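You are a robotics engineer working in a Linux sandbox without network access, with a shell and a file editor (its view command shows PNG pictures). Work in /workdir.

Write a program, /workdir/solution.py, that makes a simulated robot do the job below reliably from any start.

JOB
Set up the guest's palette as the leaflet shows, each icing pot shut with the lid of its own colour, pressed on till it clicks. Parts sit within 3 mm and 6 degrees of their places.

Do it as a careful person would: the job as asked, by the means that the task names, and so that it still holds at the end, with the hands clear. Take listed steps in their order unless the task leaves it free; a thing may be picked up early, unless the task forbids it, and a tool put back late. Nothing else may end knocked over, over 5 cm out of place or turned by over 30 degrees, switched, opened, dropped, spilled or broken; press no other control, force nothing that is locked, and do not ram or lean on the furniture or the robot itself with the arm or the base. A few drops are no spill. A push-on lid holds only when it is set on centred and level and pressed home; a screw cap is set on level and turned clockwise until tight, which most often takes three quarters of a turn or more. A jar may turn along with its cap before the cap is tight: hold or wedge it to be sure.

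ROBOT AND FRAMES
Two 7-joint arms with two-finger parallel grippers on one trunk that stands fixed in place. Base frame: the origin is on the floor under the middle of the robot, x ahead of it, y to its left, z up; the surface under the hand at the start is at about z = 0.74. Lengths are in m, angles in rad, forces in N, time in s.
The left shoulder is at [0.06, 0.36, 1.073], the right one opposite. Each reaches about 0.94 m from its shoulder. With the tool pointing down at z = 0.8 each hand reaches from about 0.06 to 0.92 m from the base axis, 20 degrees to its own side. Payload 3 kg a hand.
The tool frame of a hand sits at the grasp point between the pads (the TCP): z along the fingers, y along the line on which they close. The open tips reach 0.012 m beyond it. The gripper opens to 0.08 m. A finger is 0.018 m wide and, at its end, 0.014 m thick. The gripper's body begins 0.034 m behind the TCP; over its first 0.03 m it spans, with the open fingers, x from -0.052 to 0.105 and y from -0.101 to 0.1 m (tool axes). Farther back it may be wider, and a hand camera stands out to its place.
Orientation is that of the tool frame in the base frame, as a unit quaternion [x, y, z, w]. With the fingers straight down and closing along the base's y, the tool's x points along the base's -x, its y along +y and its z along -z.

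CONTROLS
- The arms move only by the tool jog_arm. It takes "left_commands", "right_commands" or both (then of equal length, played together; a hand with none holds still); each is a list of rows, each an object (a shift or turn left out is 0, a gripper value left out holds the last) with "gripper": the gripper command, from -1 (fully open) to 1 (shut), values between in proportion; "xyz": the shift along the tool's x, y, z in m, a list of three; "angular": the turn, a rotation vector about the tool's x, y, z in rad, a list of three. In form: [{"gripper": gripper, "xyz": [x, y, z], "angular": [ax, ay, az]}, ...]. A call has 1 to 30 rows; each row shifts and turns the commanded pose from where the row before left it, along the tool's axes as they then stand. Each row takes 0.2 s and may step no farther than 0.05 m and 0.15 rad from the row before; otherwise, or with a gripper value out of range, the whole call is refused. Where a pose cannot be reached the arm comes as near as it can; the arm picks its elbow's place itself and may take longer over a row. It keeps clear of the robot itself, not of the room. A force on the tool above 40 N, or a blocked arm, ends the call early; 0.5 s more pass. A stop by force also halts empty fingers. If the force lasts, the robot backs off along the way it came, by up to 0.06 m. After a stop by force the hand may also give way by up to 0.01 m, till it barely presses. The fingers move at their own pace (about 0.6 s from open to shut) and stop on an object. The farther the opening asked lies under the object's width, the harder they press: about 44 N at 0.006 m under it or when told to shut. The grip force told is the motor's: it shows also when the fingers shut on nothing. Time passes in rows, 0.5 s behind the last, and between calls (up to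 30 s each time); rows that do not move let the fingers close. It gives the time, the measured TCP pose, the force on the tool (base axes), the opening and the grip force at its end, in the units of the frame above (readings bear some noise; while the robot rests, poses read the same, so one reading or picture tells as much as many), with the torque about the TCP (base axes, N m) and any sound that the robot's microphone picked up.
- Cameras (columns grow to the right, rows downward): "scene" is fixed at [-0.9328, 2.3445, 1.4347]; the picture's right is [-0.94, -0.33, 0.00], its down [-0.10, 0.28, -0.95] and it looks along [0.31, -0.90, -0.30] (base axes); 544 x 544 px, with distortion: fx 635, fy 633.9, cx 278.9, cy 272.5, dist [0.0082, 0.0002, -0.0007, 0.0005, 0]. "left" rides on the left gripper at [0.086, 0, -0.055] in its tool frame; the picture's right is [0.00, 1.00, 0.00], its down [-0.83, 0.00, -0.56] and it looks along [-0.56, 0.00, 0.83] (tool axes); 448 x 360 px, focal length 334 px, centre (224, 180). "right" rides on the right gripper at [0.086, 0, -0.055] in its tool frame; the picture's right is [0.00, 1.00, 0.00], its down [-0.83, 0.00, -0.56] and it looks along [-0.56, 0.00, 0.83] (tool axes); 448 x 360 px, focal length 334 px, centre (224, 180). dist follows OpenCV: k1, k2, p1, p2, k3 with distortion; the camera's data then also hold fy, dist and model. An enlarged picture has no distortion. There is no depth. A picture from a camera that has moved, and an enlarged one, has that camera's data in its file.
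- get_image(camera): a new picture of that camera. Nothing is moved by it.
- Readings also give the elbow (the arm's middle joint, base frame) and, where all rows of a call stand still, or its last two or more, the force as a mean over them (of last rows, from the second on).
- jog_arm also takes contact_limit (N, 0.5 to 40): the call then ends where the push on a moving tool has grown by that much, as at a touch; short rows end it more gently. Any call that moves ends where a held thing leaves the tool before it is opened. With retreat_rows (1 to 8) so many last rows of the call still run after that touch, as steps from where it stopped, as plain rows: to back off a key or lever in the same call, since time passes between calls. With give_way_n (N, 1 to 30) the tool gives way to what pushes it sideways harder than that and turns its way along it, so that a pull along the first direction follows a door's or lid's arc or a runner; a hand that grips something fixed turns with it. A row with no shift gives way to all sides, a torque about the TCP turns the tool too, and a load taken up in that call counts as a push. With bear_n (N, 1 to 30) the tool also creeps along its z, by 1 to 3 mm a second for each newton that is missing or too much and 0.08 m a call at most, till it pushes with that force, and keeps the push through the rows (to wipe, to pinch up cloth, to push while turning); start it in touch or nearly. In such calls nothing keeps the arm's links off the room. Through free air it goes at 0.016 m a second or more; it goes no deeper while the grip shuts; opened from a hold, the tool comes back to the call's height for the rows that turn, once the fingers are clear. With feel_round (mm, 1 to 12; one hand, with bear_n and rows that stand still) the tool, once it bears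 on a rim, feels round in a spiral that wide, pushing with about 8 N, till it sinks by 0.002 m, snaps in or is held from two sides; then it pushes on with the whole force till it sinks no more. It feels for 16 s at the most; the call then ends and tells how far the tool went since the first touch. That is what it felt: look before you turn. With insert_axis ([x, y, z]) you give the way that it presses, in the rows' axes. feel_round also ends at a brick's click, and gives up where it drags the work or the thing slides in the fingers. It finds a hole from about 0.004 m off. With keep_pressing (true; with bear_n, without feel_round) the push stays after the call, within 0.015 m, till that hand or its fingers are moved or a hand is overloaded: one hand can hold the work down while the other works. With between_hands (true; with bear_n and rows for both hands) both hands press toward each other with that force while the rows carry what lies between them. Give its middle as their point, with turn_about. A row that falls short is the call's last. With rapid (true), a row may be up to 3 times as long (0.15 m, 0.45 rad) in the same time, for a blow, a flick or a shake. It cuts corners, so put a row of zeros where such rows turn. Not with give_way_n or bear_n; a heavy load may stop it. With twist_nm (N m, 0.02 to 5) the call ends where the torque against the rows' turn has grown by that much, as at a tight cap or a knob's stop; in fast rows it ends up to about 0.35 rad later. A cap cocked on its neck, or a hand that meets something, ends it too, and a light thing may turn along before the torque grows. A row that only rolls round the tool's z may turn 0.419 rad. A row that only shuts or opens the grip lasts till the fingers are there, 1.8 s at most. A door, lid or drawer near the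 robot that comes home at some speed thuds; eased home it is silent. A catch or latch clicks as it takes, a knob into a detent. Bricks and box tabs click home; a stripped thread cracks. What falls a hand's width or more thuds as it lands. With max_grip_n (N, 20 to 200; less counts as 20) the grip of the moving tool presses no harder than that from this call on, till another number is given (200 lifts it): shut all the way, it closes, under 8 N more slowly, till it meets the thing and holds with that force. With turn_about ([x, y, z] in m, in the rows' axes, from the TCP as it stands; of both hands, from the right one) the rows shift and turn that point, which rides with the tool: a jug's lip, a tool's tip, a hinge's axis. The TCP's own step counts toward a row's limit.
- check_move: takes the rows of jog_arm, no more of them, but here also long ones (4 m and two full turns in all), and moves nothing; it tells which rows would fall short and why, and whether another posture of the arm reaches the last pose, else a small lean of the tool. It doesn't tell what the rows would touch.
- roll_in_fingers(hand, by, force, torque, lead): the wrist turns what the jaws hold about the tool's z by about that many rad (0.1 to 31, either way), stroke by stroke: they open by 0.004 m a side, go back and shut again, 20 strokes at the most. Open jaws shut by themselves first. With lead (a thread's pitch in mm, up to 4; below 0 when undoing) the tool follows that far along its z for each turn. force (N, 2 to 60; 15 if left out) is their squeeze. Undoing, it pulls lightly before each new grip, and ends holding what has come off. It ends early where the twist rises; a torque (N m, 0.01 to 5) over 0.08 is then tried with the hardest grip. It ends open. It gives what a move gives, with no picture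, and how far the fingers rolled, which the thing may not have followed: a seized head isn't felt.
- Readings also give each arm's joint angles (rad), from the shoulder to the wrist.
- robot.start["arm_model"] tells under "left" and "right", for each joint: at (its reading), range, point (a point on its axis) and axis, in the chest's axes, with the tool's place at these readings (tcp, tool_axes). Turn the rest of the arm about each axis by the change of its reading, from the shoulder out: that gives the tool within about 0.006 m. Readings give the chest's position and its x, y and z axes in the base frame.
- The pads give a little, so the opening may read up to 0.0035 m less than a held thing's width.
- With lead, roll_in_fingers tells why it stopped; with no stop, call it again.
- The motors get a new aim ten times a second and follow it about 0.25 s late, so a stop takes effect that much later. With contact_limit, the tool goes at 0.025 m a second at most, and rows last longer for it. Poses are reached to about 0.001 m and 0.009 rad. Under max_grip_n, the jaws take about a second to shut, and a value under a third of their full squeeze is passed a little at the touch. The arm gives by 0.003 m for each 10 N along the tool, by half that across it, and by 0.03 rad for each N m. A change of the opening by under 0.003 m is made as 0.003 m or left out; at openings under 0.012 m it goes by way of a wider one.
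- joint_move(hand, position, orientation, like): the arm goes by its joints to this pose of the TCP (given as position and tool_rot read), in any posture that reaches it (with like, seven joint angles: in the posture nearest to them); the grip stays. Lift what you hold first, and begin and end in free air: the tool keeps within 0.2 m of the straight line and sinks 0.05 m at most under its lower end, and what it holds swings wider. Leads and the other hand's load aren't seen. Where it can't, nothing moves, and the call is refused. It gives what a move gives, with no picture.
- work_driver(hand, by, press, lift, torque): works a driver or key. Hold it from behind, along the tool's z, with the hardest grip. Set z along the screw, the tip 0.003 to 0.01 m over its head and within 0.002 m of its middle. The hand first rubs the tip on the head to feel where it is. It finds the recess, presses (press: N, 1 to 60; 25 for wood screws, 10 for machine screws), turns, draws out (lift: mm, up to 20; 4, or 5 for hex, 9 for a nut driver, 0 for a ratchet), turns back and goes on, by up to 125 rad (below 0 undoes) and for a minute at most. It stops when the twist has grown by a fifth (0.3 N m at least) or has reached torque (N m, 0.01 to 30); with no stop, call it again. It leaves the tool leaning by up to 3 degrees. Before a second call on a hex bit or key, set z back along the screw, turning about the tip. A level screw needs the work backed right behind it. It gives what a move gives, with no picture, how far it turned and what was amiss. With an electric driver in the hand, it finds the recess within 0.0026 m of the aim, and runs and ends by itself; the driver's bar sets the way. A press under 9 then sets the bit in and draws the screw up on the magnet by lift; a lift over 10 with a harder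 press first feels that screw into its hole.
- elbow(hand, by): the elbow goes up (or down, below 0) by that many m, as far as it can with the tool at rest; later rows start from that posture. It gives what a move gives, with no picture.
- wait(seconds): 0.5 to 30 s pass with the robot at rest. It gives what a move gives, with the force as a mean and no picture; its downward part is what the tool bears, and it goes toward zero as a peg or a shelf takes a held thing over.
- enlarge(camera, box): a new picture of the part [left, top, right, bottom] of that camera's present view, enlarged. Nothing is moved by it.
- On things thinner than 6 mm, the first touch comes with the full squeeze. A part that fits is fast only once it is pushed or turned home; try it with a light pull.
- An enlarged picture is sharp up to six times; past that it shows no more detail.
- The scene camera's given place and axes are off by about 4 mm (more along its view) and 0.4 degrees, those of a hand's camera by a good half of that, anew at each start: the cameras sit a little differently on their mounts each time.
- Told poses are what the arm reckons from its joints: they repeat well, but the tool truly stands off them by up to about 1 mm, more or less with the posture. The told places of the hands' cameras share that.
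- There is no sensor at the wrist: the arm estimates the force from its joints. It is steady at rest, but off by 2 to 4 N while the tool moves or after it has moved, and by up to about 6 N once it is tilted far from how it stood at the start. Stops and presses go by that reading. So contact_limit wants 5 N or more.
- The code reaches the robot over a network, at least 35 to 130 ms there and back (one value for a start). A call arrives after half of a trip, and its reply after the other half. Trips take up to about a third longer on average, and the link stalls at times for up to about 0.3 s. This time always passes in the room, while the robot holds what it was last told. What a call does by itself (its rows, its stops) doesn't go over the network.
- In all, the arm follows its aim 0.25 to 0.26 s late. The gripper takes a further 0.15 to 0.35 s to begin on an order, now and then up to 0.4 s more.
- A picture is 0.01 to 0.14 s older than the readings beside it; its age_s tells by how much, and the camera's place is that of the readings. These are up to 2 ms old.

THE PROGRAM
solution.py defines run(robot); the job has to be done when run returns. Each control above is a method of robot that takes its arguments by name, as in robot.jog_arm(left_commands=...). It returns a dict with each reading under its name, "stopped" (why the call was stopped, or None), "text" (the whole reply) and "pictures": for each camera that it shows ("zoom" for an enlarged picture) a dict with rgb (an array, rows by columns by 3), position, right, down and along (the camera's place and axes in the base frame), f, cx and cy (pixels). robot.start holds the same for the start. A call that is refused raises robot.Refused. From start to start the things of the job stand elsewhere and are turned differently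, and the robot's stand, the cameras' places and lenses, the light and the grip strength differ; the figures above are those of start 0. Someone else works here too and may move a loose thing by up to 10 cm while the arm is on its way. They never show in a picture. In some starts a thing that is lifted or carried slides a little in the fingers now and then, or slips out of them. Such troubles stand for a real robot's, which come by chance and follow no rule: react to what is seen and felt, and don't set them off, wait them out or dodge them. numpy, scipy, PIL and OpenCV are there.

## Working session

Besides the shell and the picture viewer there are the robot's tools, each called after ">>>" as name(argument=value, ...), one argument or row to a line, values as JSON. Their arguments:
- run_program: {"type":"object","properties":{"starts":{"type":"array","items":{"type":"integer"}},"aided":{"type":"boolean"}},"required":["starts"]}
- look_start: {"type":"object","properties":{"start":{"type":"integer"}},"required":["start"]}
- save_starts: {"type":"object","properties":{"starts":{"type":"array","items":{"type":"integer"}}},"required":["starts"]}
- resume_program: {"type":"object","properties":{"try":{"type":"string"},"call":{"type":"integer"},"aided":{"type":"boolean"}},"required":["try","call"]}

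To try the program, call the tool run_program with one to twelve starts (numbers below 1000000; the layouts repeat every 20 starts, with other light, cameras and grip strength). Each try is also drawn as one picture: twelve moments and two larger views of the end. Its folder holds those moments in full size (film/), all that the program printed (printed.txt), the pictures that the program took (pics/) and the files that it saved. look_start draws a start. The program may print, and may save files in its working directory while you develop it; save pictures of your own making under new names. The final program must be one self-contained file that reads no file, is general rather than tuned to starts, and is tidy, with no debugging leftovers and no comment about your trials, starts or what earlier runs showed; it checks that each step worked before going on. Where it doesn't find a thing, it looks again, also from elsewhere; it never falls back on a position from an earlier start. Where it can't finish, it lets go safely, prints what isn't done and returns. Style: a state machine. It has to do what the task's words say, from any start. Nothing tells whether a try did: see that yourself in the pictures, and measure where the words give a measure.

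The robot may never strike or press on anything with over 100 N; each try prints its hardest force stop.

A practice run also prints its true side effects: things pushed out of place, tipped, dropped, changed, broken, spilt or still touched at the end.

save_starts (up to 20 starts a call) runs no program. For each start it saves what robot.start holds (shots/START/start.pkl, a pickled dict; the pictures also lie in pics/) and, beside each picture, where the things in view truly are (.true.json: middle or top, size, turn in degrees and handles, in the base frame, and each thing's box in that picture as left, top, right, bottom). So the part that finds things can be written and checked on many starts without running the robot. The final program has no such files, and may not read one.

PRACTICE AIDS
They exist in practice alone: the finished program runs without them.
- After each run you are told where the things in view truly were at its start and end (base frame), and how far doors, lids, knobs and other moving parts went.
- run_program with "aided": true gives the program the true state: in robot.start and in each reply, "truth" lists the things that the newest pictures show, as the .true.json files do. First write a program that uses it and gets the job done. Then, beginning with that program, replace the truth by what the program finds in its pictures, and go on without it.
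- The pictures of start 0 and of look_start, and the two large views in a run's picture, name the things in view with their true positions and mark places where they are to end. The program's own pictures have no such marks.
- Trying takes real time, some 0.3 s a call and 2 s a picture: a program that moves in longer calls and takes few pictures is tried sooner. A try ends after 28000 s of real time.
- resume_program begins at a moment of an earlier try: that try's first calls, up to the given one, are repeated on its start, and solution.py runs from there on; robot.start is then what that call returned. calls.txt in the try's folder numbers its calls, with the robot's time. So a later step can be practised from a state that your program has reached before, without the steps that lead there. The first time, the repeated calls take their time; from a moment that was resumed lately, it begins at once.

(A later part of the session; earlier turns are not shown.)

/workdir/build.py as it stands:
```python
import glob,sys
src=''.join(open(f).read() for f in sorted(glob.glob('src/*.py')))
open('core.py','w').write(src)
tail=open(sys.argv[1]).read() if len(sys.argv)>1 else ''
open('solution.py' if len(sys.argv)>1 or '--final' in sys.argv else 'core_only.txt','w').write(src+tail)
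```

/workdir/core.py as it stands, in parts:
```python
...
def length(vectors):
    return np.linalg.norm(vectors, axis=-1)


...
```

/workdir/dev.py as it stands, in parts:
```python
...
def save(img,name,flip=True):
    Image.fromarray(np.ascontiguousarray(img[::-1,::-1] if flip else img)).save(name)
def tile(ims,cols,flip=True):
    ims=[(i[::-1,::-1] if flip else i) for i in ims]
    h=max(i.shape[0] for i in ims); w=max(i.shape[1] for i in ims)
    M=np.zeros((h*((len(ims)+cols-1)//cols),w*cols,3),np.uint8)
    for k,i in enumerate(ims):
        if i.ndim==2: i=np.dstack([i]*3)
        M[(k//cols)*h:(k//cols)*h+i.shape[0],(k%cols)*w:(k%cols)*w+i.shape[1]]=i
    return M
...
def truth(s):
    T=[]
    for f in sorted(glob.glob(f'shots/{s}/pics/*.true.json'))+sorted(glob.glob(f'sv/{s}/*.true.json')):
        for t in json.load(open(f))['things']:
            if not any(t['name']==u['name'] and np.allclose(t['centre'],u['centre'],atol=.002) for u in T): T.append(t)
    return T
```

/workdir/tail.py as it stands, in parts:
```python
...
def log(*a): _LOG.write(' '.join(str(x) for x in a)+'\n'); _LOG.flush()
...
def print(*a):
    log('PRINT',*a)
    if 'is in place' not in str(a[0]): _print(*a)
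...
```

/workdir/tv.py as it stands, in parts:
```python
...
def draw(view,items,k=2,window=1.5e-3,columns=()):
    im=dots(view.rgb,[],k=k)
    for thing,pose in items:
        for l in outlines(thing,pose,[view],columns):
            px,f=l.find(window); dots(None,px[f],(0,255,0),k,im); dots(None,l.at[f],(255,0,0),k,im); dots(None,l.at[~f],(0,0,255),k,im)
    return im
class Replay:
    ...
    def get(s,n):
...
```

>>> run_program(
  starts=[0,1,2,3,4,5],
  aided=true,
)

```text
start 0: the program ran to its end; ended at 584 s after 410 calls; force stops 0; side effects: none; picture: runs/010_start0/film.png
truly, at the start (base frame, m): welled palette middle [0.52, -0.045, 0.757], turned -90.0 degrees; icing pot middle [0.436, 0.236, 0.757], turned -123.0 degrees; icing pot middle [0.355, 0.088, 0.757], turned 142.0 degrees; icing pot middle [0.595, 0.231, 0.757], turned 158.0 degrees; icing pot middle [0.345, 0.249, 0.757], turned -151.0 degrees; icing pot middle [0.738, 0.235, 0.757], turned -167.0 degrees; icing pot middle [0.489, 0.148, 0.757], turned -167.0 degrees; sprinkle shaker middle [0.613, 0.162, 0.77], turned -140.0 degrees; sprinkle shaker middle [0.684, 0.153, 0.77], turned 131.0 degrees; round brush middle [0.615, -0.291, 0.813], turned -69.0 degrees; flat brush middle [0.634, -0.339, 0.806], turned -69.0 degrees; pot lid middle [0.353, 0.015, 0.745], turned 175.0 degrees; pot lid middle [0.52, -0.319, 0.745], turned -86.0 degrees; pot lid middle [0.463, -0.237, 0.745], turned 91.0 degrees; pot lid middle [0.397, -0.253, 0.745], turned -8.0 degrees; pot lid middle [0.341, -0.387, 0.745], turned -65.0 degrees
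truly, at the end (base frame, m): welled palette middle [0.523, -0.047, 0.757], turned -90.0 degrees; icing pot middle [0.603, -0.073, 0.76], turned -122.0 degrees; icing pot middle [0.581, -0.133, 0.76], turned 127.0 degrees; icing pot middle [0.531, -0.168, 0.76], turned 149.0 degrees; icing pot middle [0.475, -0.145, 0.76], turned -147.0 degrees; icing pot middle [0.44, -0.026, 0.76], turned -167.0 degrees; sprinkle shaker middle [0.54, -0.087, 0.773], turned -140.0 degrees; sprinkle shaker middle [0.493, -0.061, 0.773], turned 146.0 degrees; round brush middle [0.616, -0.29, 0.813], turned -70.0 degrees; flat brush middle [0.634, -0.34, 0.806], turned -69.0 degrees; pot lid middle [0.603, -0.073, 0.775], turned -177.0 degrees; pot lid middle [0.581, -0.133, 0.775], turned -76.0 degrees; pot lid middle [0.531, -0.168, 0.775], turned 68.0 degrees; pot lid middle [0.475, -0.145, 0.775], turned -48.0 degrees; pot lid middle [0.445, -0.089, 0.775], turned 3.0 degrees; pot lid middle [0.44, -0.026, 0.775], turned -60.0 degrees
The red brush is not between the fingers.
The red brush is not between the fingers.
The red brush is not between the fingers.
The red brush is not between the fingers.
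The red brush is not between the fingers.
Too many tries at PLAN for the red brush.
Not done: red brush, blue brush.

start 1: the program ran to its end; ended at 794 s after 508 calls; force stops 0; side effects: none; picture: runs/010_start1/film.png
truly, at the start (base frame, m): welled palette middle [0.52, 0.055, 0.757], turned -90.0 degrees; icing pot middle [0.413, 0.268, 0.757], turned 172.0 degrees; icing pot middle [0.729, 0.317, 0.757], turned -165.0 degrees; icing pot middle [0.61, 0.279, 0.757], turned 105.0 degrees; icing pot middle [0.336, 0.334, 0.757], turned 22.0 degrees; icing pot middle [0.525, 0.263, 0.757], turned 96.0 degrees; icing pot middle [0.351, 0.248, 0.757], turned 171.0 degrees; sprinkle shaker middle [0.629, 0.347, 0.77], turned -71.0 degrees; sprinkle shaker middle [0.475, 0.346, 0.77], turned -72.0 degrees; round brush middle [0.593, -0.144, 0.813], turned -95.0 degrees; flat brush middle [0.589, -0.196, 0.806], turned -95.0 degrees; pot lid middle [0.349, -0.203, 0.745], turned 110.0 degrees; pot lid middle [0.354, 0.014, 0.745], turned 49.0 degrees; pot lid middle [0.425, -0.145, 0.745], turned 80.0 degrees; pot lid middle [0.504, -0.255, 0.745], turned 64.0 degrees; pot lid middle [0.426, -0.292, 0.745], turned 62.0 degrees
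truly, at the end (base frame, m): welled palette middle [0.521, 0.055, 0.757], turned -89.0 degrees; icing pot middle [0.581, -0.031, 0.76], turned -149.0 degrees; icing pot middle [0.531, -0.065, 0.76], turned 105.0 degrees; icing pot middle [0.475, -0.044, 0.76], turned 22.0 degrees; icing pot middle [0.444, 0.012, 0.76], turned 97.0 degrees; icing pot middle [0.438, 0.074, 0.76], turned 170.0 degrees; sprinkle shaker middle [0.552, 0.008, 0.776], turned -96.0 degrees; sprinkle shaker middle [0.492, 0.041, 0.773], turned -71.0 degrees; round brush middle [0.593, -0.144, 0.813], turned -95.0 degrees; flat brush middle [0.589, -0.196, 0.806], turned -95.0 degrees; pot lid middle [0.602, 0.029, 0.775], turned 110.0 degrees; pot lid middle [0.581, -0.031, 0.775], turned 49.0 degrees; pot lid middle [0.531, -0.065, 0.775], turned 58.0 degrees; pot lid middle [0.475, -0.044, 0.775], turned 139.0 degrees; pot lid middle [0.444, 0.012, 0.775], turned 93.0 degrees; pot lid middle [0.438, 0.074, 0.775], turned 70.0 degrees
The black shaker is not seen in its place.
The black shaker is nowhere to be seen.
Not done: black shaker, red brush, blue brush.

start 2: the program ran to its end; ended at 365 s after 408 calls; force stops 0; side effects: none; picture: runs/010_start2/film.png
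truly, at the start (base frame, m): welled palette middle [0.47, 0.005, 0.757], turned -90.0 degrees; icing pot middle [0.416, 0.273, 0.757], turned -106.0 degrees; icing pot middle [0.45, 0.203, 0.757], turned 136.0 degrees; icing pot middle [0.561, 0.219, 0.757], turned -62.0 degrees; icing pot middle [0.33, 0.276, 0.757], turned -100.0 degrees; icing pot middle [0.278, 0.14, 0.757], turned 1.0 degrees; icing pot middle [0.544, 0.292, 0.757], turned 137.0 degrees; sprinkle shaker middle [0.639, 0.103, 0.77], turned 26.0 degrees; sprinkle shaker middle [0.291, 0.208, 0.77], turned -63.0 degrees; round brush middle [0.628, -0.136, 0.813], turned -87.0 degrees; flat brush middle [0.631, -0.188, 0.806], turned -87.0 degrees; pot lid middle [0.404, -0.326, 0.745], turned -53.0 degrees; pot lid middle [0.318, -0.231, 0.745], turned 52.0 degrees; pot lid middle [0.293, -0.351, 0.745], turned 58.0 degrees; brush block middle [0.63, -0.162, 0.756], turned -87.0 degrees; leaflet middle [0.803, 0.087, 0.873], turned -92.0 degrees
truly, at the end (base frame, m): welled palette middle [0.47, 0.006, 0.757], turned -90.0 degrees; icing pot middle [0.551, -0.021, 0.76], turned -106.0 degrees; icing pot middle [0.528, -0.079, 0.76], turned 135.0 degrees; icing pot middle [0.478, -0.114, 0.76], turned -104.0 degrees; icing pot middle [0.422, -0.091, 0.76], turned -93.0 degrees; icing pot middle [0.393, -0.036, 0.76], turned 1.0 degrees; icing pot middle [0.388, 0.027, 0.76], turned 137.0 degrees; sprinkle shaker middle [0.639, 0.103, 0.77], turned 26.0 degrees; sprinkle shaker middle [0.291, 0.208, 0.77], turned -63.0 degrees; round brush middle [0.628, -0.136, 0.813], turned -87.0 degrees; flat brush middle [0.631, -0.188, 0.806], turned -87.0 degrees; pot lid middle [0.404, -0.326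, 0.745], turned -53.0 degrees; pot lid middle [0.524, -0.241, 0.745], turned -131.0 degrees; pot lid middle [0.412, -0.234, 0.745], turned 107.0 degrees; pot lid middle [0.318, -0.231, 0.745], turned 52.0 degrees; pot lid middle [0.293, -0.351, 0.745], turned 58.0 degrees
No hand has a clear way to take the teal lid.
No hand has a clear way to take the teal lid.
No hand has a clear way to take the teal lid.
No hand has a clear way to take the teal lid.
No hand has a clear way to take the teal lid.
Too many tries at PLAN for the teal lid.
Not done: teal lid, orange lid, purple lid, green lid, pink lid, yellow lid, white shaker, black shaker, red brush, blue brush.

start 3: the program ran to its end; ended at 476 s after 346 calls; force stops 0; side effects: none; picture: runs/010_start3/film.png
truly, at the start (base frame, m): welled palette middle [0.585, -0.008, 0.757], turned 3.0 degrees; icing pot middle [0.724, 0.189, 0.757], turned -139.0 degrees; icing pot middle [0.369, -0.011, 0.757], turned 176.0 degrees; icing pot middle [0.574, 0.291, 0.757], turned 37.0 degrees; icing pot middle [0.43, 0.23, 0.757], turned 97.0 degrees; icing pot middle [0.418, 0.166, 0.757], turned 99.0 degrees; icing pot middle [0.648, 0.177, 0.757], turned -179.0 degrees; sprinkle shaker middle [0.585, 0.188, 0.77], turned 171.0 degrees; sprinkle shaker middle [0.734, 0.299, 0.77], turned -124.0 degrees; round brush middle [0.671, -0.211, 0.813], turned -92.0 degrees; flat brush middle [0.669, -0.263, 0.806], turned -92.0 degrees; pot lid middle [0.453, -0.181, 0.745], turned 90.0 degrees; pot lid middle [0.489, -0.274, 0.745], turned 14.0 degrees; pot lid middle [0.54, -0.176, 0.745], turned -84.0 degrees; pot lid middle [0.588, -0.288, 0.745], turned -63.0 degrees; pot lid middle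 [0.409, -0.285, 0.745], turned 135.0 degrees
truly, at the end (base frame, m): welled palette middle [0.594, -0.018, 0.757], turned 6.0 degrees; icing pot middle [0.674, 0.048, 0.76], turned 179.0 degrees; icing pot middle [0.695, -0.056, 0.76], turned 62.0 degrees; icing pot middle [0.644, -0.091, 0.76], turned 98.0 degrees; icing pot middle [0.581, -0.102, 0.76], turned -172.0 degrees; sprinkle shaker middle [0.585, 0.188, 0.77], turned 171.0 degrees; sprinkle shaker middle [0.61, -0.045, 0.773], turned -168.0 degrees; round brush middle [0.671, -0.211, 0.813], turned -92.0 degrees; pot lid middle [0.674, 0.048, 0.775], turned -6.0 degrees; pot lid middle [0.695, -0.056, 0.775], turned -61.0 degrees; pot lid middle [0.644, -0.091, 0.775], turned 136.0 degrees; pot lid middle [0.581, -0.102, 0.775], turned 117.0 degrees; roof biscuit middle [0.425, -0.461, 0.744], turned -88.0 degrees; roof biscuit middle [0.512, -0.459, 0.744], turned -92.0 degrees; wall biscuit middle [0.587, -0.46, 0.778], turned -90.0 degrees; wall biscuit middle [0.629, -0.46, 0.778], turned -90.0 degrees
Too many tries at AIM for the white shaker.
Not done: white shaker, black shaker, red brush, blue brush.

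start 4: the program ran to its end; ended at 531 s after 377 calls; force stops 0; side effects: none; picture: runs/010_start4/film.png
truly, at the start (base frame, m): welled palette middle [0.468, -0.008, 0.757], turned -90.0 degrees; icing pot middle [0.309, 0.113, 0.757], turned 98.0 degrees; icing pot middle [0.415, 0.244, 0.757], turned -142.0 degrees; icing pot middle [0.324, 0.261, 0.757], turned -174.0 degrees; icing pot middle [0.61, 0.262, 0.757], turned -22.0 degrees; icing pot middle [0.301, 0.186, 0.757], turned 115.0 degrees; sprinkle shaker middle [0.486, 0.27, 0.77], turned 116.0 degrees; sprinkle shaker middle [0.62, 0.06, 0.77], turned -103.0 degrees; round brush middle [0.576, -0.214, 0.813], turned -90.0 degrees; flat brush middle [0.576, -0.266, 0.806], turned -90.0 degrees; pot lid middle [0.657, -0.347, 0.745], turned -167.0 degrees; pot lid middle [0.671, -0.271, 0.745], turned -112.0 degrees; pot lid middle [0.381, -0.32, 0.745], turned -103.0 degrees; pot lid middle [0.427, -0.219, 0.745], turned -164.0 degrees; pot lid middle [0.501, -0.226, 0.745], turned -84.0 degrees; brush block middle [0.576, -0.24, 0.756], turned -90.0 degrees
truly, at the end (base frame, m): welled palette middle [0.468, -0.007, 0.757], turned -90.0 degrees; icing pot middle [0.548, -0.033, 0.76], turned 99.0 degrees; icing pot middle [0.526, -0.093, 0.76], turned -52.0 degrees; icing pot middle [0.477, -0.128, 0.76], turned -144.0 degrees; icing pot middle [0.42, -0.105, 0.76], turned -165.0 degrees; icing pot middle [0.385, 0.012, 0.76], turned 117.0 degrees; sprinkle shaker middle [0.486, -0.047, 0.773], turned 117.0 degrees; sprinkle shaker middle [0.439, -0.021, 0.773], turned -133.0 degrees; round brush middle [0.576, -0.214, 0.813], turned -90.0 degrees;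 flat brush middle [0.424, 0.033, 0.752], turned -180.0 degrees; pot lid middle [0.548, -0.033, 0.775], turned 120.0 degrees; pot lid middle [0.526, -0.093, 0.775], turned -106.0 degrees; pot lid middle [0.477, -0.128, 0.775], turned -9.0 degrees; pot lid middle [0.42, -0.105, 0.775], turned -103.0 degrees; pot lid middle [0.39, -0.051, 0.775], turned -141.0 degrees; pot lid middle [0.385, 0.012, 0.775], turned -8.0 degrees
The yellow lid has slipped out of the fingers.
Too many tries at AIM for the red brush.
Not done: red brush, blue brush.

start 5: the program ran to its end; ended at 365 s after 265 calls; force stops 0; side effects: none; picture: runs/010_start5/film.png
truly, at the start (base frame, m): welled palette middle [0.57, 0.105, 0.757], turned -90.0 degrees; icing pot middle [0.406, 0.276, 0.757], turned 143.0 degrees; icing pot middle [0.624, 0.305, 0.757], turned -169.0 degrees; icing pot middle [0.744, 0.172, 0.757], turned -68.0 degrees; icing pot middle [0.433, 0.371, 0.757], turned -40.0 degrees; icing pot middle [0.738, 0.263, 0.757], turned -69.0 degrees; icing pot middle [0.414, 0.154, 0.757], turned -126.0 degrees; sprinkle shaker middle [0.584, 0.367, 0.77], turned -53.0 degrees; sprinkle shaker middle [0.654, 0.391, 0.77], turned -123.0 degrees; round brush middle [0.654, -0.106, 0.813], turned -125.0 degrees; flat brush middle [0.624, -0.148, 0.806], turned -125.0 degrees; pot lid middle [0.499, -0.183, 0.745], turned 42.0 degrees; pot lid middle [0.719, -0.229, 0.745], turned 8.0 degrees; pot lid middle [0.402, -0.227, 0.745], turned -96.0 degrees; pot lid middle [0.801, -0.144, 0.745], turned -127.0 degrees; pot lid middle [0.423, -0.108, 0.745], turned 77.0 degrees
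truly, at the end (base frame, m): welled palette middle [0.572, 0.105, 0.757], turned -90.0 degrees; icing pot middle [0.653, 0.077, 0.76], turned 143.0 degrees; icing pot middle [0.63, 0.018, 0.76], turned -133.0 degrees; icing pot middle [0.58, -0.016, 0.76], turned -84.0 degrees; icing pot middle [0.524, 0.007, 0.76], turned -48.0 degrees; icing pot middle [0.495, 0.062, 0.76], turned -69.0 degrees; icing pot middle [0.491, 0.126, 0.76], turned -126.0 degrees; sprinkle shaker middle [0.584, 0.367, 0.77], turned -53.0 degrees; sprinkle shaker middle [0.654, 0.391, 0.77], turned -123.0 degrees; pot lid middle [0.499, -0.183, 0.745], turned 42.0 degrees; pot lid middle [0.719, -0.229, 0.745], turned 8.0 degrees; pot lid middle [0.402, -0.227, 0.745], turned -96.0 degrees; pot lid middle [0.524, 0.006, 0.776], turned -66.0 degrees; pot lid middle [0.495, 0.062, 0.775], turned 77.0 degrees; pot lid middle [0.491, 0.126, 0.775], turned 32.0 degrees; roof biscuit middle [0.425, -0.361, 0.744], turned -88.0 degrees
Too many tries at AIM for the purple lid.
Not done: purple lid, green lid, pink lid, yellow lid, white shaker, black shaker, red brush, blue brush.
```

```bash
cd /workdir && cat > lg.sh <<'E'
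#!/bin/bash
# lg.sh run pattern [lines] : log from first match of the pattern
awk -v p="$2" -v n=${3:-40} 'f||$0~p{f=1; if(c++<n) print}' runs/$1/log.txt | sed 's/, /,/g' | cut -c1-190
E
chmod +x lg.sh; tail -qn1 runs/010_*/log.txt; grep -h "SLID" runs/010_*/log.txt | sed 's/, /,/g'; echo; ./lg.sh 010_start0 "plan red brush" 10; echo; ./lg.sh 010_start1 "grasp black shaker" 22; echo; ./lg.sh 010_start2 "plan teal lid" 8
```

```text
end 410 584.3 668.8869268894196
end 508 794.2 888.6692550182343
end 408 365.1 704.1876540184021
end 346 475.7 611.0666353702545
end 377 531.3 633.8480703830719
end 265 364.7 460.2195813655853
  load#114 SLID by [1.6,-0.5,-0.0] 2.2deg sup 0.61 err [0.1,0.5,0.3] tilt 1.9/0
  load#338 SLID by [-11.2,-0.2,12.3] -7.7deg sup 0.67 err [6.1,-2.7,-12.5] tilt 7.4/0
  load#148 SLID by [-1.3,-0.5,1.6] 1.0deg sup 0.91 err [-1.0,-1.1,-2.1] tilt 0.9/0
  load#307 SLID by [2.3,-0.2,-4.7] -2.6deg sup 0.94 err [-2.1,4.3,4.4] tilt 2.8/0
  load#346 SLID by [-3.1,-0.1,8.1] 6.2deg sup 0.94 err [0.1,11.3,-7.4] tilt 6.0/0
  load#366 SLID by [-8.1,0.5,12.1] 6.0deg sup 0.90 err [-0.9,16.4,-9.4] tilt 0.8/9
  load#232 SLID by [-3.3,-0.3,1.3] -0.4deg sup 0.95 err [-1.6,0.8,-0.9] tilt 0.9/0
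  load#242 SLID by [-3.9,-0.4,1.8] -3.2deg sup 0.98 err [-1.8,1.3,-1.3] tilt 2.4/1
  load#252 SLID by [-3.5,-0.5,1.1] -5.4deg sup 0.98 err [-1.1,0.7,-0.9] tilt 1.7/1

[329 458s 558r] plan red brush left
  plan right cost 2.42 tilt 0 yaw -70 90 at [632.1,-340.0,744.0] spot None
[331 464s 562r] approach red brush right
[333 469s 566r] search red brush right
[339 479s 576r] plan red brush right
  plan right cost 0.32 tilt 0 yaw 0 90 at [632.7,-339.4,744.0] spot None
[340 479s 577r] approach red brush right
  seen err [-1.9,0.1,0.5] tilt 0.5/0
[342 483s 580r] grasp red brush right
PRINT The red brush is not between the fingers.

[332 480s 582r] grasp black shaker left
[336 486s 586r] carry black shaker left
[337 489s 589r] aim black shaker left
  load#338 SLID by [-11.2,-0.2,12.3] -7.7deg sup 0.67 err [6.1,-2.7,-12.5] tilt 7.4/0
[338 489s 591r] carry black shaker left
[339 491s 592r] aim black shaker left
  load#340 kept by [-11.2,-0.1,12.3] -7.7deg sup 0.60 err [4.1,-2.1,-13.4] tilt 0.2/8
  pal#340 True seatmove [-0.0,0.1] sup 0.85/130 err [0.7,0.2,0.0] tilt 0.0/0 miss [1.2,0.5,39.1]
  load#342 kept by [-11.0,-0.3,12.2] -7.7deg sup 0.58 err [4.3,-1.8,-13.2] tilt 0.2/8
  pal#342 True seatmove [-0.3,0.0] sup 0.87/110 err [0.4,0.2,0.0] tilt 0.0/0 miss [-0.4,0.7,19.3]
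[343 494s 597r] insert black shaker left
  left 0.3 F [-1.1,0.1,0.8] w 0.0304
[344 496s 599r] release black shaker left
[346 499s 601r] verify black shaker left
  pal#347 True seatmove [0.2,-0.1] sup 0.82/148 err [0.6,0.1,0.0] tilt 0.0/0 
PRINT The black shaker is not seen in its place.
[347 499s 602r] search black shaker left
[353 507s 610r] find_palette black shaker left
[355 510s 613r] survey black shaker left
  mounts [([84.7,-0.0,-53.8],[85.5,-1.3,-55.6],[-3.9,0.2,-2.3]),([85.7,-0.8,-55.0],[84.5,-0.8,-52.8],[-2.4,-0.3,1.1])] pal [522.5,55.7,740.0] -89.48 missing ['black shaker']
[401 586s 689r] next_part black shaker right
[401 586s 689r] search black shaker right

[165 257s 309r] plan teal lid right
  plan left cost 0.90 tilt 0 yaw -75 -75 at [292.5,-350.6,740.0] spot None
[167 263s 314r] approach teal lid left
[169 270s 320r] search teal lid left
[177 282s 330r] plan teal lid right
  CHECK left hand would fall short: row 1,2,3,4,5,6,7,8 (row 1: the arm would meet the other arm; short by 0.036 m and 0.052 rad; no clear posture reaches the last pose from here)
  CHECK left hand would fall short: row 1,2,3,4,5,6,7,8 (row 1: the arm would meet the other arm; short by 0.033 m and 0.07 rad; no clear posture reaches the last pose from here)
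  CHECK left hand would fall short: row 1,2,3,4,5,6,7,8 (row 1: the arm would meet the other arm; short by 0.033 m and 0.07 rad; no clear posture reaches the last pose from here)
```

```bash
cd /workdir && ./lg.sh 010_start3 "grasp white shaker" 32; echo; ./lg.sh 010_start4 "grasp yellow lid" 75; echo; ./lg.sh 010_start5 "grasp orange lid" 60
```

```text
[301 421s 538r] grasp white shaker left
[305 427s 542r] carry white shaker left
[306 430s 544r] aim white shaker left
  load#307 SLID by [2.3,-0.2,-4.7] -2.6deg sup 0.94 err [-2.1,4.3,4.4] tilt 2.8/0
[307 430s 545r] carry white shaker left
[308 432s 547r] aim white shaker left
  load#309 kept by [2.3,-0.2,-4.6] -2.6deg sup 0.92 err [-0.7,3.6,4.6] tilt 0.1/2
  pal#309 True seatmove [-1.1,0.9] sup 0.87/170 err [-1.0,-0.2,0.0] tilt 0.0/0 miss [0.6,-2.0,40.1]
  load#311 kept by [2.3,-0.3,-4.5] -2.4deg sup 0.92 err [-1.3,3.4,4.8] tilt 0.1/2
  pal#311 True seatmove [-0.0,-0.1] sup 0.90/144 err [-1.0,-0.3,0.0] tilt 0.0/0 miss [1.1,1.1,18.3]
  load#313 kept by [2.3,-0.3,-4.5] -2.4deg sup 0.90 err [-1.3,3.3,4.9] tilt 0.1/2
  pal#313 True seatmove [0.0,-0.2] sup 0.88/147 err [-1.0,-0.5,0.0] tilt 0.0/0 miss [1.0,1.1,19.4]
  load#315 kept by [2.3,-0.2,-4.5] -2.4deg sup 0.90 err [-0.9,3.2,4.7] tilt 0.1/2
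  pal#315 True seatmove [0.1,0.2] sup 0.86/147 err [-0.9,-0.4,0.0] tilt 0.0/0 miss [0.3,-0.1,19.2]
[316 438s 557r] insert white shaker left
  STOP 317 jog_arm {'contact_limit': 8} stopped in row 6 (left hand): the force on the tool changed by as much as was asked; the commanded pose now lies on the row's line,as far along as the
  left 28.9 F [-1.0,-2.0,-1.0] w 0.03
[318 441s 561r] aim white shaker left
  load#319 kept by [2.3,-0.2,-4.5] -2.4deg sup 0.88 err [-0.7,3.5,4.4] tilt 0.3/3
  pal#319 True seatmove [1.3,-1.7] sup 0.84/162 err [-0.9,-0.2,0.0] tilt 0.0/0 miss [-0.8,3.0,28.9]
  load#321 kept by [2.5,-0.3,-4.6] -2.3deg sup 0.90 err [-1.2,3.9,5.2] tilt 0.4/3
  pal#321 True seatmove [0.1,-0.6] sup 0.89/148 err [-0.7,0.2,0.0] tilt 0.0/0 miss [0.6,1.0,18.7]
[322 444s 567r] insert white shaker left
  STOP 323 jog_arm {'contact_limit': 8} stopped in row 6 (left hand): the force on the tool changed by as much as was asked; the commanded pose now lies on the row's line,as far along as the
  left 28.4 F [-1.3,-2.2,-1.5] w 0.03
[324 447s 570r] aim white shaker left
  load#325 kept by [2.4,-0.2,-4.6] -2.3deg sup 0.88 err [-1.1,3.9,5.0] tilt 0.2/2
  pal#325 True seatmove [1.5,-1.9] sup 0.86/161 err [-0.5,0.3,0.0] tilt 0.0/0 miss [-0.6,2.6,28.5]
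  load#327 kept by [2.5,-0.2,-4.5] -2.3deg sup 0.90 err [-0.6,3.5,4.2] tilt 0.2/2
  pal#327 True seatmove [-0.0,-0.1] sup 0.91/147 err [-0.5,0.2,0.0] tilt 0.0/0 miss [0.8,0.3,18.7]
[328 450s 576r] insert white shaker left
  STOP 329 jog_arm {'contact_limit': 8} stopped in row 6 (left hand): the force on the tool changed by as much as was asked; the commanded pose now lies on the row's line,as far along as the

[267 373s 472r] grasp yellow lid right
[271 379s 477r] carry yellow lid right
  STOP 272 jog_arm {} stopped in row 8 (right hand): the held thing left the tool; the commanded pose is now the measured one [[0.3,0.0,1.5]]
  HEARD 272 thud
[272 381s 480r] carry yellow lid right
[273 384s 482r] aim yellow lid right
[274 384s 483r] lost yellow lid right
PRINT The yellow lid has slipped out of the fingers.
[275 385s 484r] search yellow lid right
[281 394s 494r] plan yellow lid right
  plan right cost 5.85 tilt 12 yaw 165 67 at [637.1,-283.9,740.0] spot None
[282 394s 495r] approach yellow lid right
  seen err [-0.5,-0.9,0.5] tilt 0.0/0
[285 405s 501r] grasp yellow lid right
[289 411s 506r] carry yellow lid right
[290 417s 511r] aim yellow lid right
  load#291 kept by [-0.5,-0.1,0.3] 0.3deg sup 1.00 err [0.3,0.9,-0.6] tilt 0.3/0
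  pal#291 True seatmove [-0.5,0.7] sup 0.92/95 err [-0.8,-0.1,0.0] tilt 0.0/0 miss [0.3,-0.6,48.6]
  load#293 kept by [-0.1,-0.3,0.2] -0.1deg sup 0.84 err [-0.3,-0.3,-1.0] tilt 0.1/0
  pal#293 True seatmove [-0.1,-0.5] sup 0.85/54 err [-0.9,-0.6,0.0] tilt 0.0/0 miss [-1.2,0.6,12.2]
[294 420s 516r] press yellow lid right
  HEARD 300 snap
  left -0.7 F [-3.3,-2.6,22.3] w 0.0456
[300 425s 523r] release yellow lid right
[302 428s 526r] verify yellow lid right
  pal#303 True seatmove [-0.6,0.2] sup 0.88/112 err [-0.4,0.8,0.0] tilt 0.0/0 
PRINT The yellow lid is in place.
[303 428s 527r] next_part yellow lid right
[303 428s 527r] plan white shaker right
  plan right cost 0.29 tilt 0 yaw 38 7 at [620.1,60.6,740.0] spot None
[304 428s 527r] approach white shaker right
  seen err [-0.3,0.2,0.0] tilt 0.0/0
[306 431s 530r] grasp white shaker right
[310 437s 534r] carry white shaker right
[311 439s 536r] aim white shaker right
  load#312 kept by [0.4,-0.1,0.1] 0.1deg sup 0.92 err [0.4,0.2,0.3] tilt 0.2/0
  pal#312 True seatmove [0.5,-0.2] sup 0.90/147 err [0.1,0.5,0.0] tilt 0.0/0 miss [-0.5,-0.2,38.8]
  load#314 kept by [0.5,0.0,0.0] 0.1deg sup 0.96 err [0.6,0.2,0.8] tilt 0.3/1
  pal#314 True seatmove [-0.1,0.0] sup 0.86/109 err [0.0,0.5,0.0] tilt 0.0/0 miss [-0.1,-0.5,18.3]
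[315 442s 540r] insert white shaker right
  left 0.8 F [0.3,-0.3,2.6] w 0.0303
[316 443s 542r] release white shaker right
[318 446s 543r] verify white shaker right
  pal#319 True seatmove [-0.2,0.1] sup 0.84/215 err [-0.2,0.7,0.0] tilt 0.0/0 
PRINT The white shaker is in place.
[319 446s 544r] next_part white shaker right
[319 446s 544r] plan black shaker right
  plan left cost 0.67 tilt 0 yaw -30 -30 at [487.1,270.5,740.0] spot None
[321 451s 547r] approach black shaker left
  seen err [0.5,0.3,0.0] tilt 0.0/0
[323 456s 551r] grasp black shaker left
[327 461s 556r] carry black shaker left
[328 464s 558r] aim black shaker left
  load#329 kept by [-0.6,0.3,0.2] -0.4deg sup 0.63 err [0.7,0.5,-1.5] tilt 0.5/0
  pal#329 True seatmove [0.5,-0.1] sup 0.83/109 err [0.3,0.6,0.0] tilt 0.0/0 miss [-1.2,-1.3,39.0]
  load#331 kept by [-0.2,0.4,0.0] -0.0deg sup 0.77 err [0.8,-0.1,-0.9] tilt 0.3/0
  pal#331 True seatmove [0.0,-0.0] sup 0.81/95 err [0.3,0.5,0.0] tilt 0.0/0 miss [0.5,0.2,19.6]
[332 467s 563r] insert black shaker left
  left -0.1 F [-1.6,0.5,1.3] w 0.03
[333 468s 565r] release black shaker left
[335 471s 567r] verify black shaker left
  pal#336 True seatmove [-0.0,-0.2] sup 0.85/122 err [0.2,0.4,0.0] tilt 0.0/0 
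PRINT The black shaker is in place.
[336 471s 567r] next_part black shaker left
[336 471s 567r] plan red brush left
  plan right cost 2.91 tilt 12 yaw 89 90 at [576.5,-266.7,744.0] spot None
[338 477s 571r] approach red brush right
  seen err [0.8,-1.0,0.5] tilt 0.8/0
[340 483s 576r] grasp red brush right
[344 488s 581r] carry red brush right
[345 495s 589r] aim red brush right
  load#346 SLID by [-3.1,-0.1,8.1] 6.2deg sup 0.94 err [0.1,11.3,-7.4] tilt 6.0/0
[346 495s 590r] carry red brush right
[347 496s 591r] aim red brush right
  load#348 kept by [-3.2,-0.1,8.1] 6.1deg sup 0.97 err [-0.7,12.7,-6.2] tilt 0.1/6

[205 281s 360r] grasp orange lid left
[209 287s 365r] carry orange lid left
[210 289s 367r] aim orange lid left
  load#211 kept by [-0.2,-0.3,1.5] 0.7deg sup 0.92 err [0.3,0.4,-1.2] tilt 0.7/0
  pal#211 True seatmove [-0.1,0.1] sup 0.83/126 err [0.6,0.5,0.0] tilt 0.0/0 miss [0.3,0.6,47.0]
  load#213 kept by [-0.1,-0.4,1.4] 0.3deg sup 1.00 err [0.8,-0.2,-1.1] tilt 0.2/1
  pal#213 True seatmove [-0.2,-0.2] sup 0.84/86 err [0.5,0.1,0.0] tilt 0.0/0 miss [0.1,0.2,13.1]
[214 292s 372r] press orange lid left
  HEARD 219 snap
  left -0.9 F [-1.3,4.0,16.4] w 0.0452
[219 297s 379r] release orange lid left
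[221 300s 383r] verify orange lid left
  pal#222 True seatmove [0.3,-0.2] sup 0.86/161 err [-0.4,0.3,0.0] tilt 0.0/0 
PRINT The orange lid is in place.
[222 300s 383r] next_part orange lid left
[222 300s 383r] plan purple lid left
  plan right cost 5.45 tilt 12 yaw 60 120 at [801.1,-144.5,740.0] spot None
[224 306s 387r] approach purple lid right
  seen err [-1.3,-0.4,0.5] tilt 0.0/0
[226 312s 392r] grasp purple lid right
[230 318s 399r] carry purple lid right
[231 324s 406r] aim purple lid right
  load#232 SLID by [-3.3,-0.3,1.3] -0.4deg sup 0.95 err [-1.6,0.8,-0.9] tilt 0.9/0
[232 324s 407r] carry purple lid right
[233 326s 409r] aim purple lid right
  load#234 kept by [-3.2,-0.4,1.3] -0.3deg sup 0.98 err [-1.7,0.9,-1.4] tilt 0.3/0
  pal#234 True seatmove [-1.4,-0.5] sup 0.73/142 err [-1.1,-0.6,0.0] tilt 0.0/0 miss [1.3,0.1,48.8]
  load#236 kept by [-2.8,-0.6,1.1] -0.8deg sup 0.95 err [-0.5,1.0,-1.2] tilt 0.2/1
  pal#236 True seatmove [0.3,-0.5] sup 0.80/69 err [-0.8,-1.0,0.0] tilt 0.0/0 miss [-0.8,-0.3,14.0]
[237 329s 413r] press purple lid right
  STOP 238 jog_arm {'contact_limit': 8} stopped in row 3 (right hand): the force on the tool changed by as much as was asked; the commanded pose now lies on the row's line,as far along as th
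  left 46.3 F [0.7,0.1,-0.8] w 0.0455
[239 332s 418r] aim purple lid right
  load#240 kept by [-3.1,-0.4,0.9] -1.2deg sup 0.98 err [-1.9,1.0,-0.7] tilt 0.5/1
  pal#240 True seatmove [-0.2,0.4] sup 0.78/130 err [-1.1,-0.6,0.0] tilt 0.0/0 miss [-1.0,-1.6,46.5]
  load#242 SLID by [-3.9,-0.4,1.8] -3.2deg sup 0.98 err [-1.8,1.3,-1.3] tilt 2.4/1
[242 334s 422r] carry purple lid right
[243 336s 423r] aim purple lid right
  load#244 kept by [-3.9,-0.5,1.6] -2.7deg sup 1.00 err [-1.8,1.2,-1.6] tilt 0.8/2
  pal#244 True seatmove [-0.1,0.2] sup 0.78/128 err [-1.1,-0.5,0.0] tilt 0.0/0 miss [-0.7,-0.8,48.6]
  load#246 kept by [-3.6,-0.5,1.6] -3.2deg sup 0.95 err [-1.9,0.9,-1.7] tilt 0.6/1
  pal#246 True seatmove [0.1,-0.2] sup 0.87/68 err [-1.2,-0.6,0.0] tilt 0.0/0 miss [-0.9,-0.7,13.5]
[247 339s 428r] press purple lid right
  STOP 248 jog_arm {'contact_limit': 8} stopped in row 3 (right hand): the force on the tool changed by as much as was asked; the commanded pose now lies on the row's line,as far along as th
  left 45.8 F [0.6,-0.3,-1.8] w 0.0455
[249 342s 432r] aim purple lid right
  load#250 kept by [-3.6,-0.4,1.0] -4.0deg sup 0.95 err [-0.9,0.6,-0.8] tilt 1.0/2
  pal#250 True seatmove [0.1,0.4] sup 0.75/122 err [-1.0,-0.3,0.0] tilt 0.0/0 miss [-1.1,-1.4,46.4]
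  load#252 SLID by [-3.5,-0.5,1.1] -5.4deg sup 0.98 err [-1.1,0.7,-0.9] tilt 1.7/1
[252 344s 436r] carry purple lid right
[253 345s 437r] aim purple lid right
  load#254 kept by [-3.7,-0.4,1.2] -5.3deg sup 1.00 err [-1.5,0.7,-1.1] tilt 0.3/1
  pal#254 True seatmove [-0.9,-0.3] sup 0.78/123 err [-1.8,-0.7,0.0] tilt 0.0/0 miss [-0.7,-1.0,48.1]
  load#256 kept by [-3.4,-0.6,1.0] -5.4deg sup 0.90 err [-1.1,0.0,-1.3] tilt 0.2/1
  pal#256 True seatmove [0.8,0.3] sup 0.83/64 err [-1.1,-0.4,0.0] tilt 0.0/0 miss [-2.1,-1.0,12.9]
  load#258 kept by [-3.2,-0.6,1.0] -5.6deg sup 0.98 err [-1.1,0.0,-1.1] tilt 0.3/1
  pal#258 True seatmove [-0.2,-0.2] sup 0.87/62 err [-1.3,-0.6,0.0] tilt 0.0/0 miss [-0.9,-0.8,14.1]
[259 350s 445r] press purple lid right
  left 45.0 F [0.3,-0.2,-1.5] w 0.0455
PRINT Too many tries at AIM for the purple lid.
```

```bash
cd /workdir && cat > t1.py <<'E'
from tv import *
ims=[]
R=Replay('010_start5')
for n in (225,232,236):
    v,sc,p=R.get(n)
    pot=sc.parts['pot',p.colour]
    im=draw(v,[(p,p.pose),(pot,pot.pose)],k=2)
    ims.append(im[:,2*60:2*390])
    print([ (t['name'],t['centre'],t['tilt']) for t in v.truth['things'] if length(np.array(t['centre'])[:2]-pot.pose.p[:2])<.01] if isinstance(v.truth,dict) else [ (t['name'],t['centre'],t['tilt']) for t in v.truth if length(np.array(t['centre'])[:2]-pot.pose.p[:2])<.01], pot.pose.p*1000)
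R=Replay('010_start4')
for n in (339,346,366):
    v,sc,p=R.get(n)
    im=draw(v,[(p,p.pose)],k=2)
    ims.append(im[:,2*60:2*390])
save(tile(ims,3),'v/a.png',False)
E
python t1.py; ./lg.sh 010_start4 "load#348" 40 | cut -c1-130
```

```text
  load#348 kept by [-3.2,-0.1,8.1] 6.1deg sup 0.97 err [-0.7,12.7,-6.2] tilt 0.1/6
  pal#348 True seatmove [-0.7,0.6] sup 0.90/105 err [-0.5,0.9,0.0] tilt 0.0/0 miss [-0.4,-1.0,54.8]
  load#350 kept by [-2.8,-0.1,8.0] 6.3deg sup 0.90 err [-0.8,12.0,-6.8] tilt 0.2/6
  pal#350 True seatmove [0.1,-0.0] sup 0.92/108 err [-0.4,0.9,0.0] tilt 0.0/0 miss [-0.5,0.1,35.2]
[351 499s 595r] insert red brush right
  STOP 352 jog_arm {'contact_limit': 8} stopped in row 6 (right hand): the force on the tool changed by as much as was asked; the 
  left 45.4 F [0.0,2.8,-0.1] w 0.0081
[353 502s 599r] aim red brush right
  load#354 kept by [-2.8,0.7,8.0] 6.2deg sup 0.93 err [-0.8,12.4,-6.8] tilt 0.2/6
  pal#354 True seatmove [0.0,-0.2] sup 0.92/105 err [-0.4,0.6,0.0] tilt 0.0/0 miss [-1.5,-0.2,45.2]
  load#356 kept by [-2.7,0.6,7.9] 6.3deg sup 0.93 err [-0.2,12.2,-6.1] tilt 0.3/7
  pal#356 True seatmove [-0.1,0.3] sup 0.91/105 err [-0.5,0.9,0.0] tilt 0.0/0 miss [-1.0,0.8,35.9]
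[357 505s 603r] insert red brush right
  STOP 358 jog_arm {'contact_limit': 8} stopped in row 6 (right hand): the force on the tool changed by as much as was asked; the 
  left 45.2 F [-0.8,1.7,0.5] w 0.0081
[359 508s 607r] aim red brush right
  load#360 kept by [-2.5,0.9,7.9] 6.4deg sup 0.93 err [-1.5,11.9,-6.9] tilt 0.2/6
  pal#360 True seatmove [-0.0,0.0] sup 0.95/103 err [-0.5,0.9,0.0] tilt 0.0/0 miss [-1.1,-0.0,45.1]
  load#362 kept by [-2.2,0.7,7.7] 6.5deg sup 0.92 err [-0.4,12.0,-6.1] tilt 0.3/6
  pal#362 True seatmove [0.2,0.0] sup 0.89/105 err [-0.3,1.0,0.0] tilt 0.0/0 miss [-0.2,-0.1,34.9]
[363 510s 612r] insert red brush right
  STOP 364 jog_arm {'contact_limit': 8} stopped in row 10 (right hand): the force on the tool changed by as much as was asked; the
  left 45.8 F [-2.3,1.2,-0.8] w 0.0081
[365 514s 617r] aim red brush right
  load#366 SLID by [-8.1,0.5,12.1] 6.0deg sup 0.90 err [-0.9,16.4,-9.4] tilt 0.8/9
[366 514s 618r] carry red brush right
[367 516s 619r] aim red brush right
  load#368 kept by [-8.1,0.5,12.0] 6.0deg sup 0.87 err [-0.8,16.3,-8.9] tilt 0.3/8
  pal#368 True seatmove [-0.8,-0.8] sup 0.88/116 err [-0.8,0.3,0.0] tilt 0.0/0 miss [0.4,0.1,56.1]
  load#370 kept by [-7.4,0.5,11.7] 6.3deg sup 0.87 err [-0.2,16.6,-8.7] tilt 0.5/8
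  pal#370 True seatmove [0.0,-0.4] sup 0.91/113 err [-0.5,0.0,0.0] tilt 0.0/0 miss [-0.0,-0.5,35.3]
[371 518s 623r] insert red brush right
  STOP 372 jog_arm {'contact_limit': 8} stopped in row 6 (right hand): the force on the tool changed by as much as was asked; the 
  left 45.2 F [-0.6,0.3,0.1] w 0.0081
PRINT Too many tries at AIM for the red brush.
[373 522s 627r] give_up red brush right
  STOP 374 jog_arm {'contact_limit': 8} stopped in row 2 (right hand): the force on the tool changed by as much as was asked; the 
[376 526s 631r] withdraw red brush right
PRINT Not done: red brush,blue brush.
end 377 531.3 633.8480703830719Traceback (most recent call last):
  File "/workdir/t1.py", line 5, in <module>
    v,sc,p=R.get(n)
           ~~~~~^^^
  File "/workdir/tv.py", line 30, in get
    d=s.V[n]; h=H(d['side']); h.told_mount=Pose(*d['told']); h.mount=Pose(*d['mount']); h.opening=d['opening']; h.pose=Pose(*d['pose'])
      ~~~^^^
KeyError: 225
```

View /workdir/v/a.png

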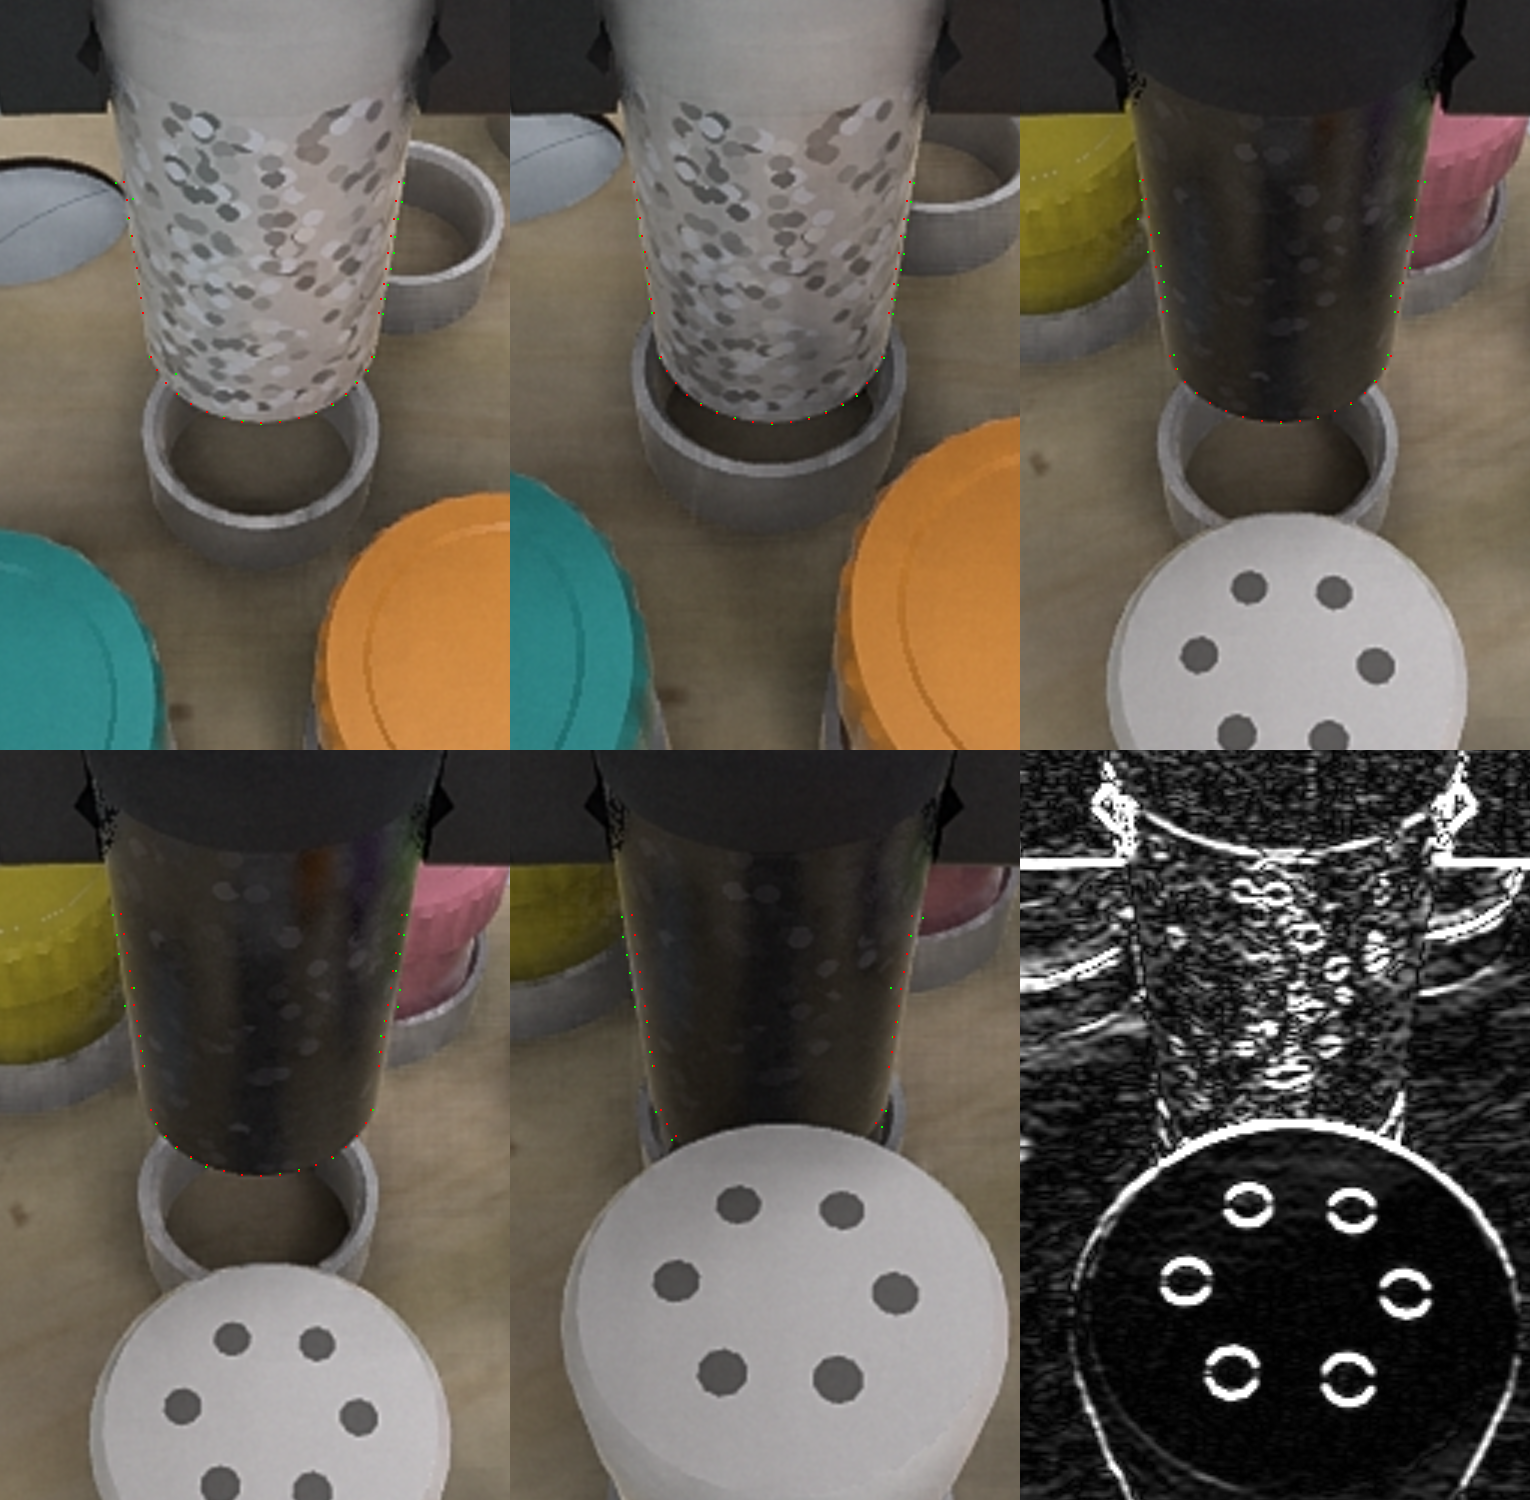

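```bash
cd /workdir && sed -i 's/(225,232,236)/(226,232,236)/; s/(339,346,366)/(340,346,366)/' t1.py && python t1.py && python -c "
from PIL import Image
i=Image.open('v/a.png'); i.resize((i.width*3//4,i.height*3//4)).save('v/a.png')"
```

```text
[('icing pot', [0.524, 0.008, 0.76], 0)] [524.38   7.33 743.5 ]
[('icing pot', [0.524, 0.008, 0.76], 0), ('pot lid', [0.524, 0.009, 0.824], 0)] [524.38   7.33 743.5 ]
[('icing pot', [0.524, 0.008, 0.76], 0), ('pot lid', [0.523, 0.005, 0.79], 1)] [522.95   6.8  743.5 ]
```

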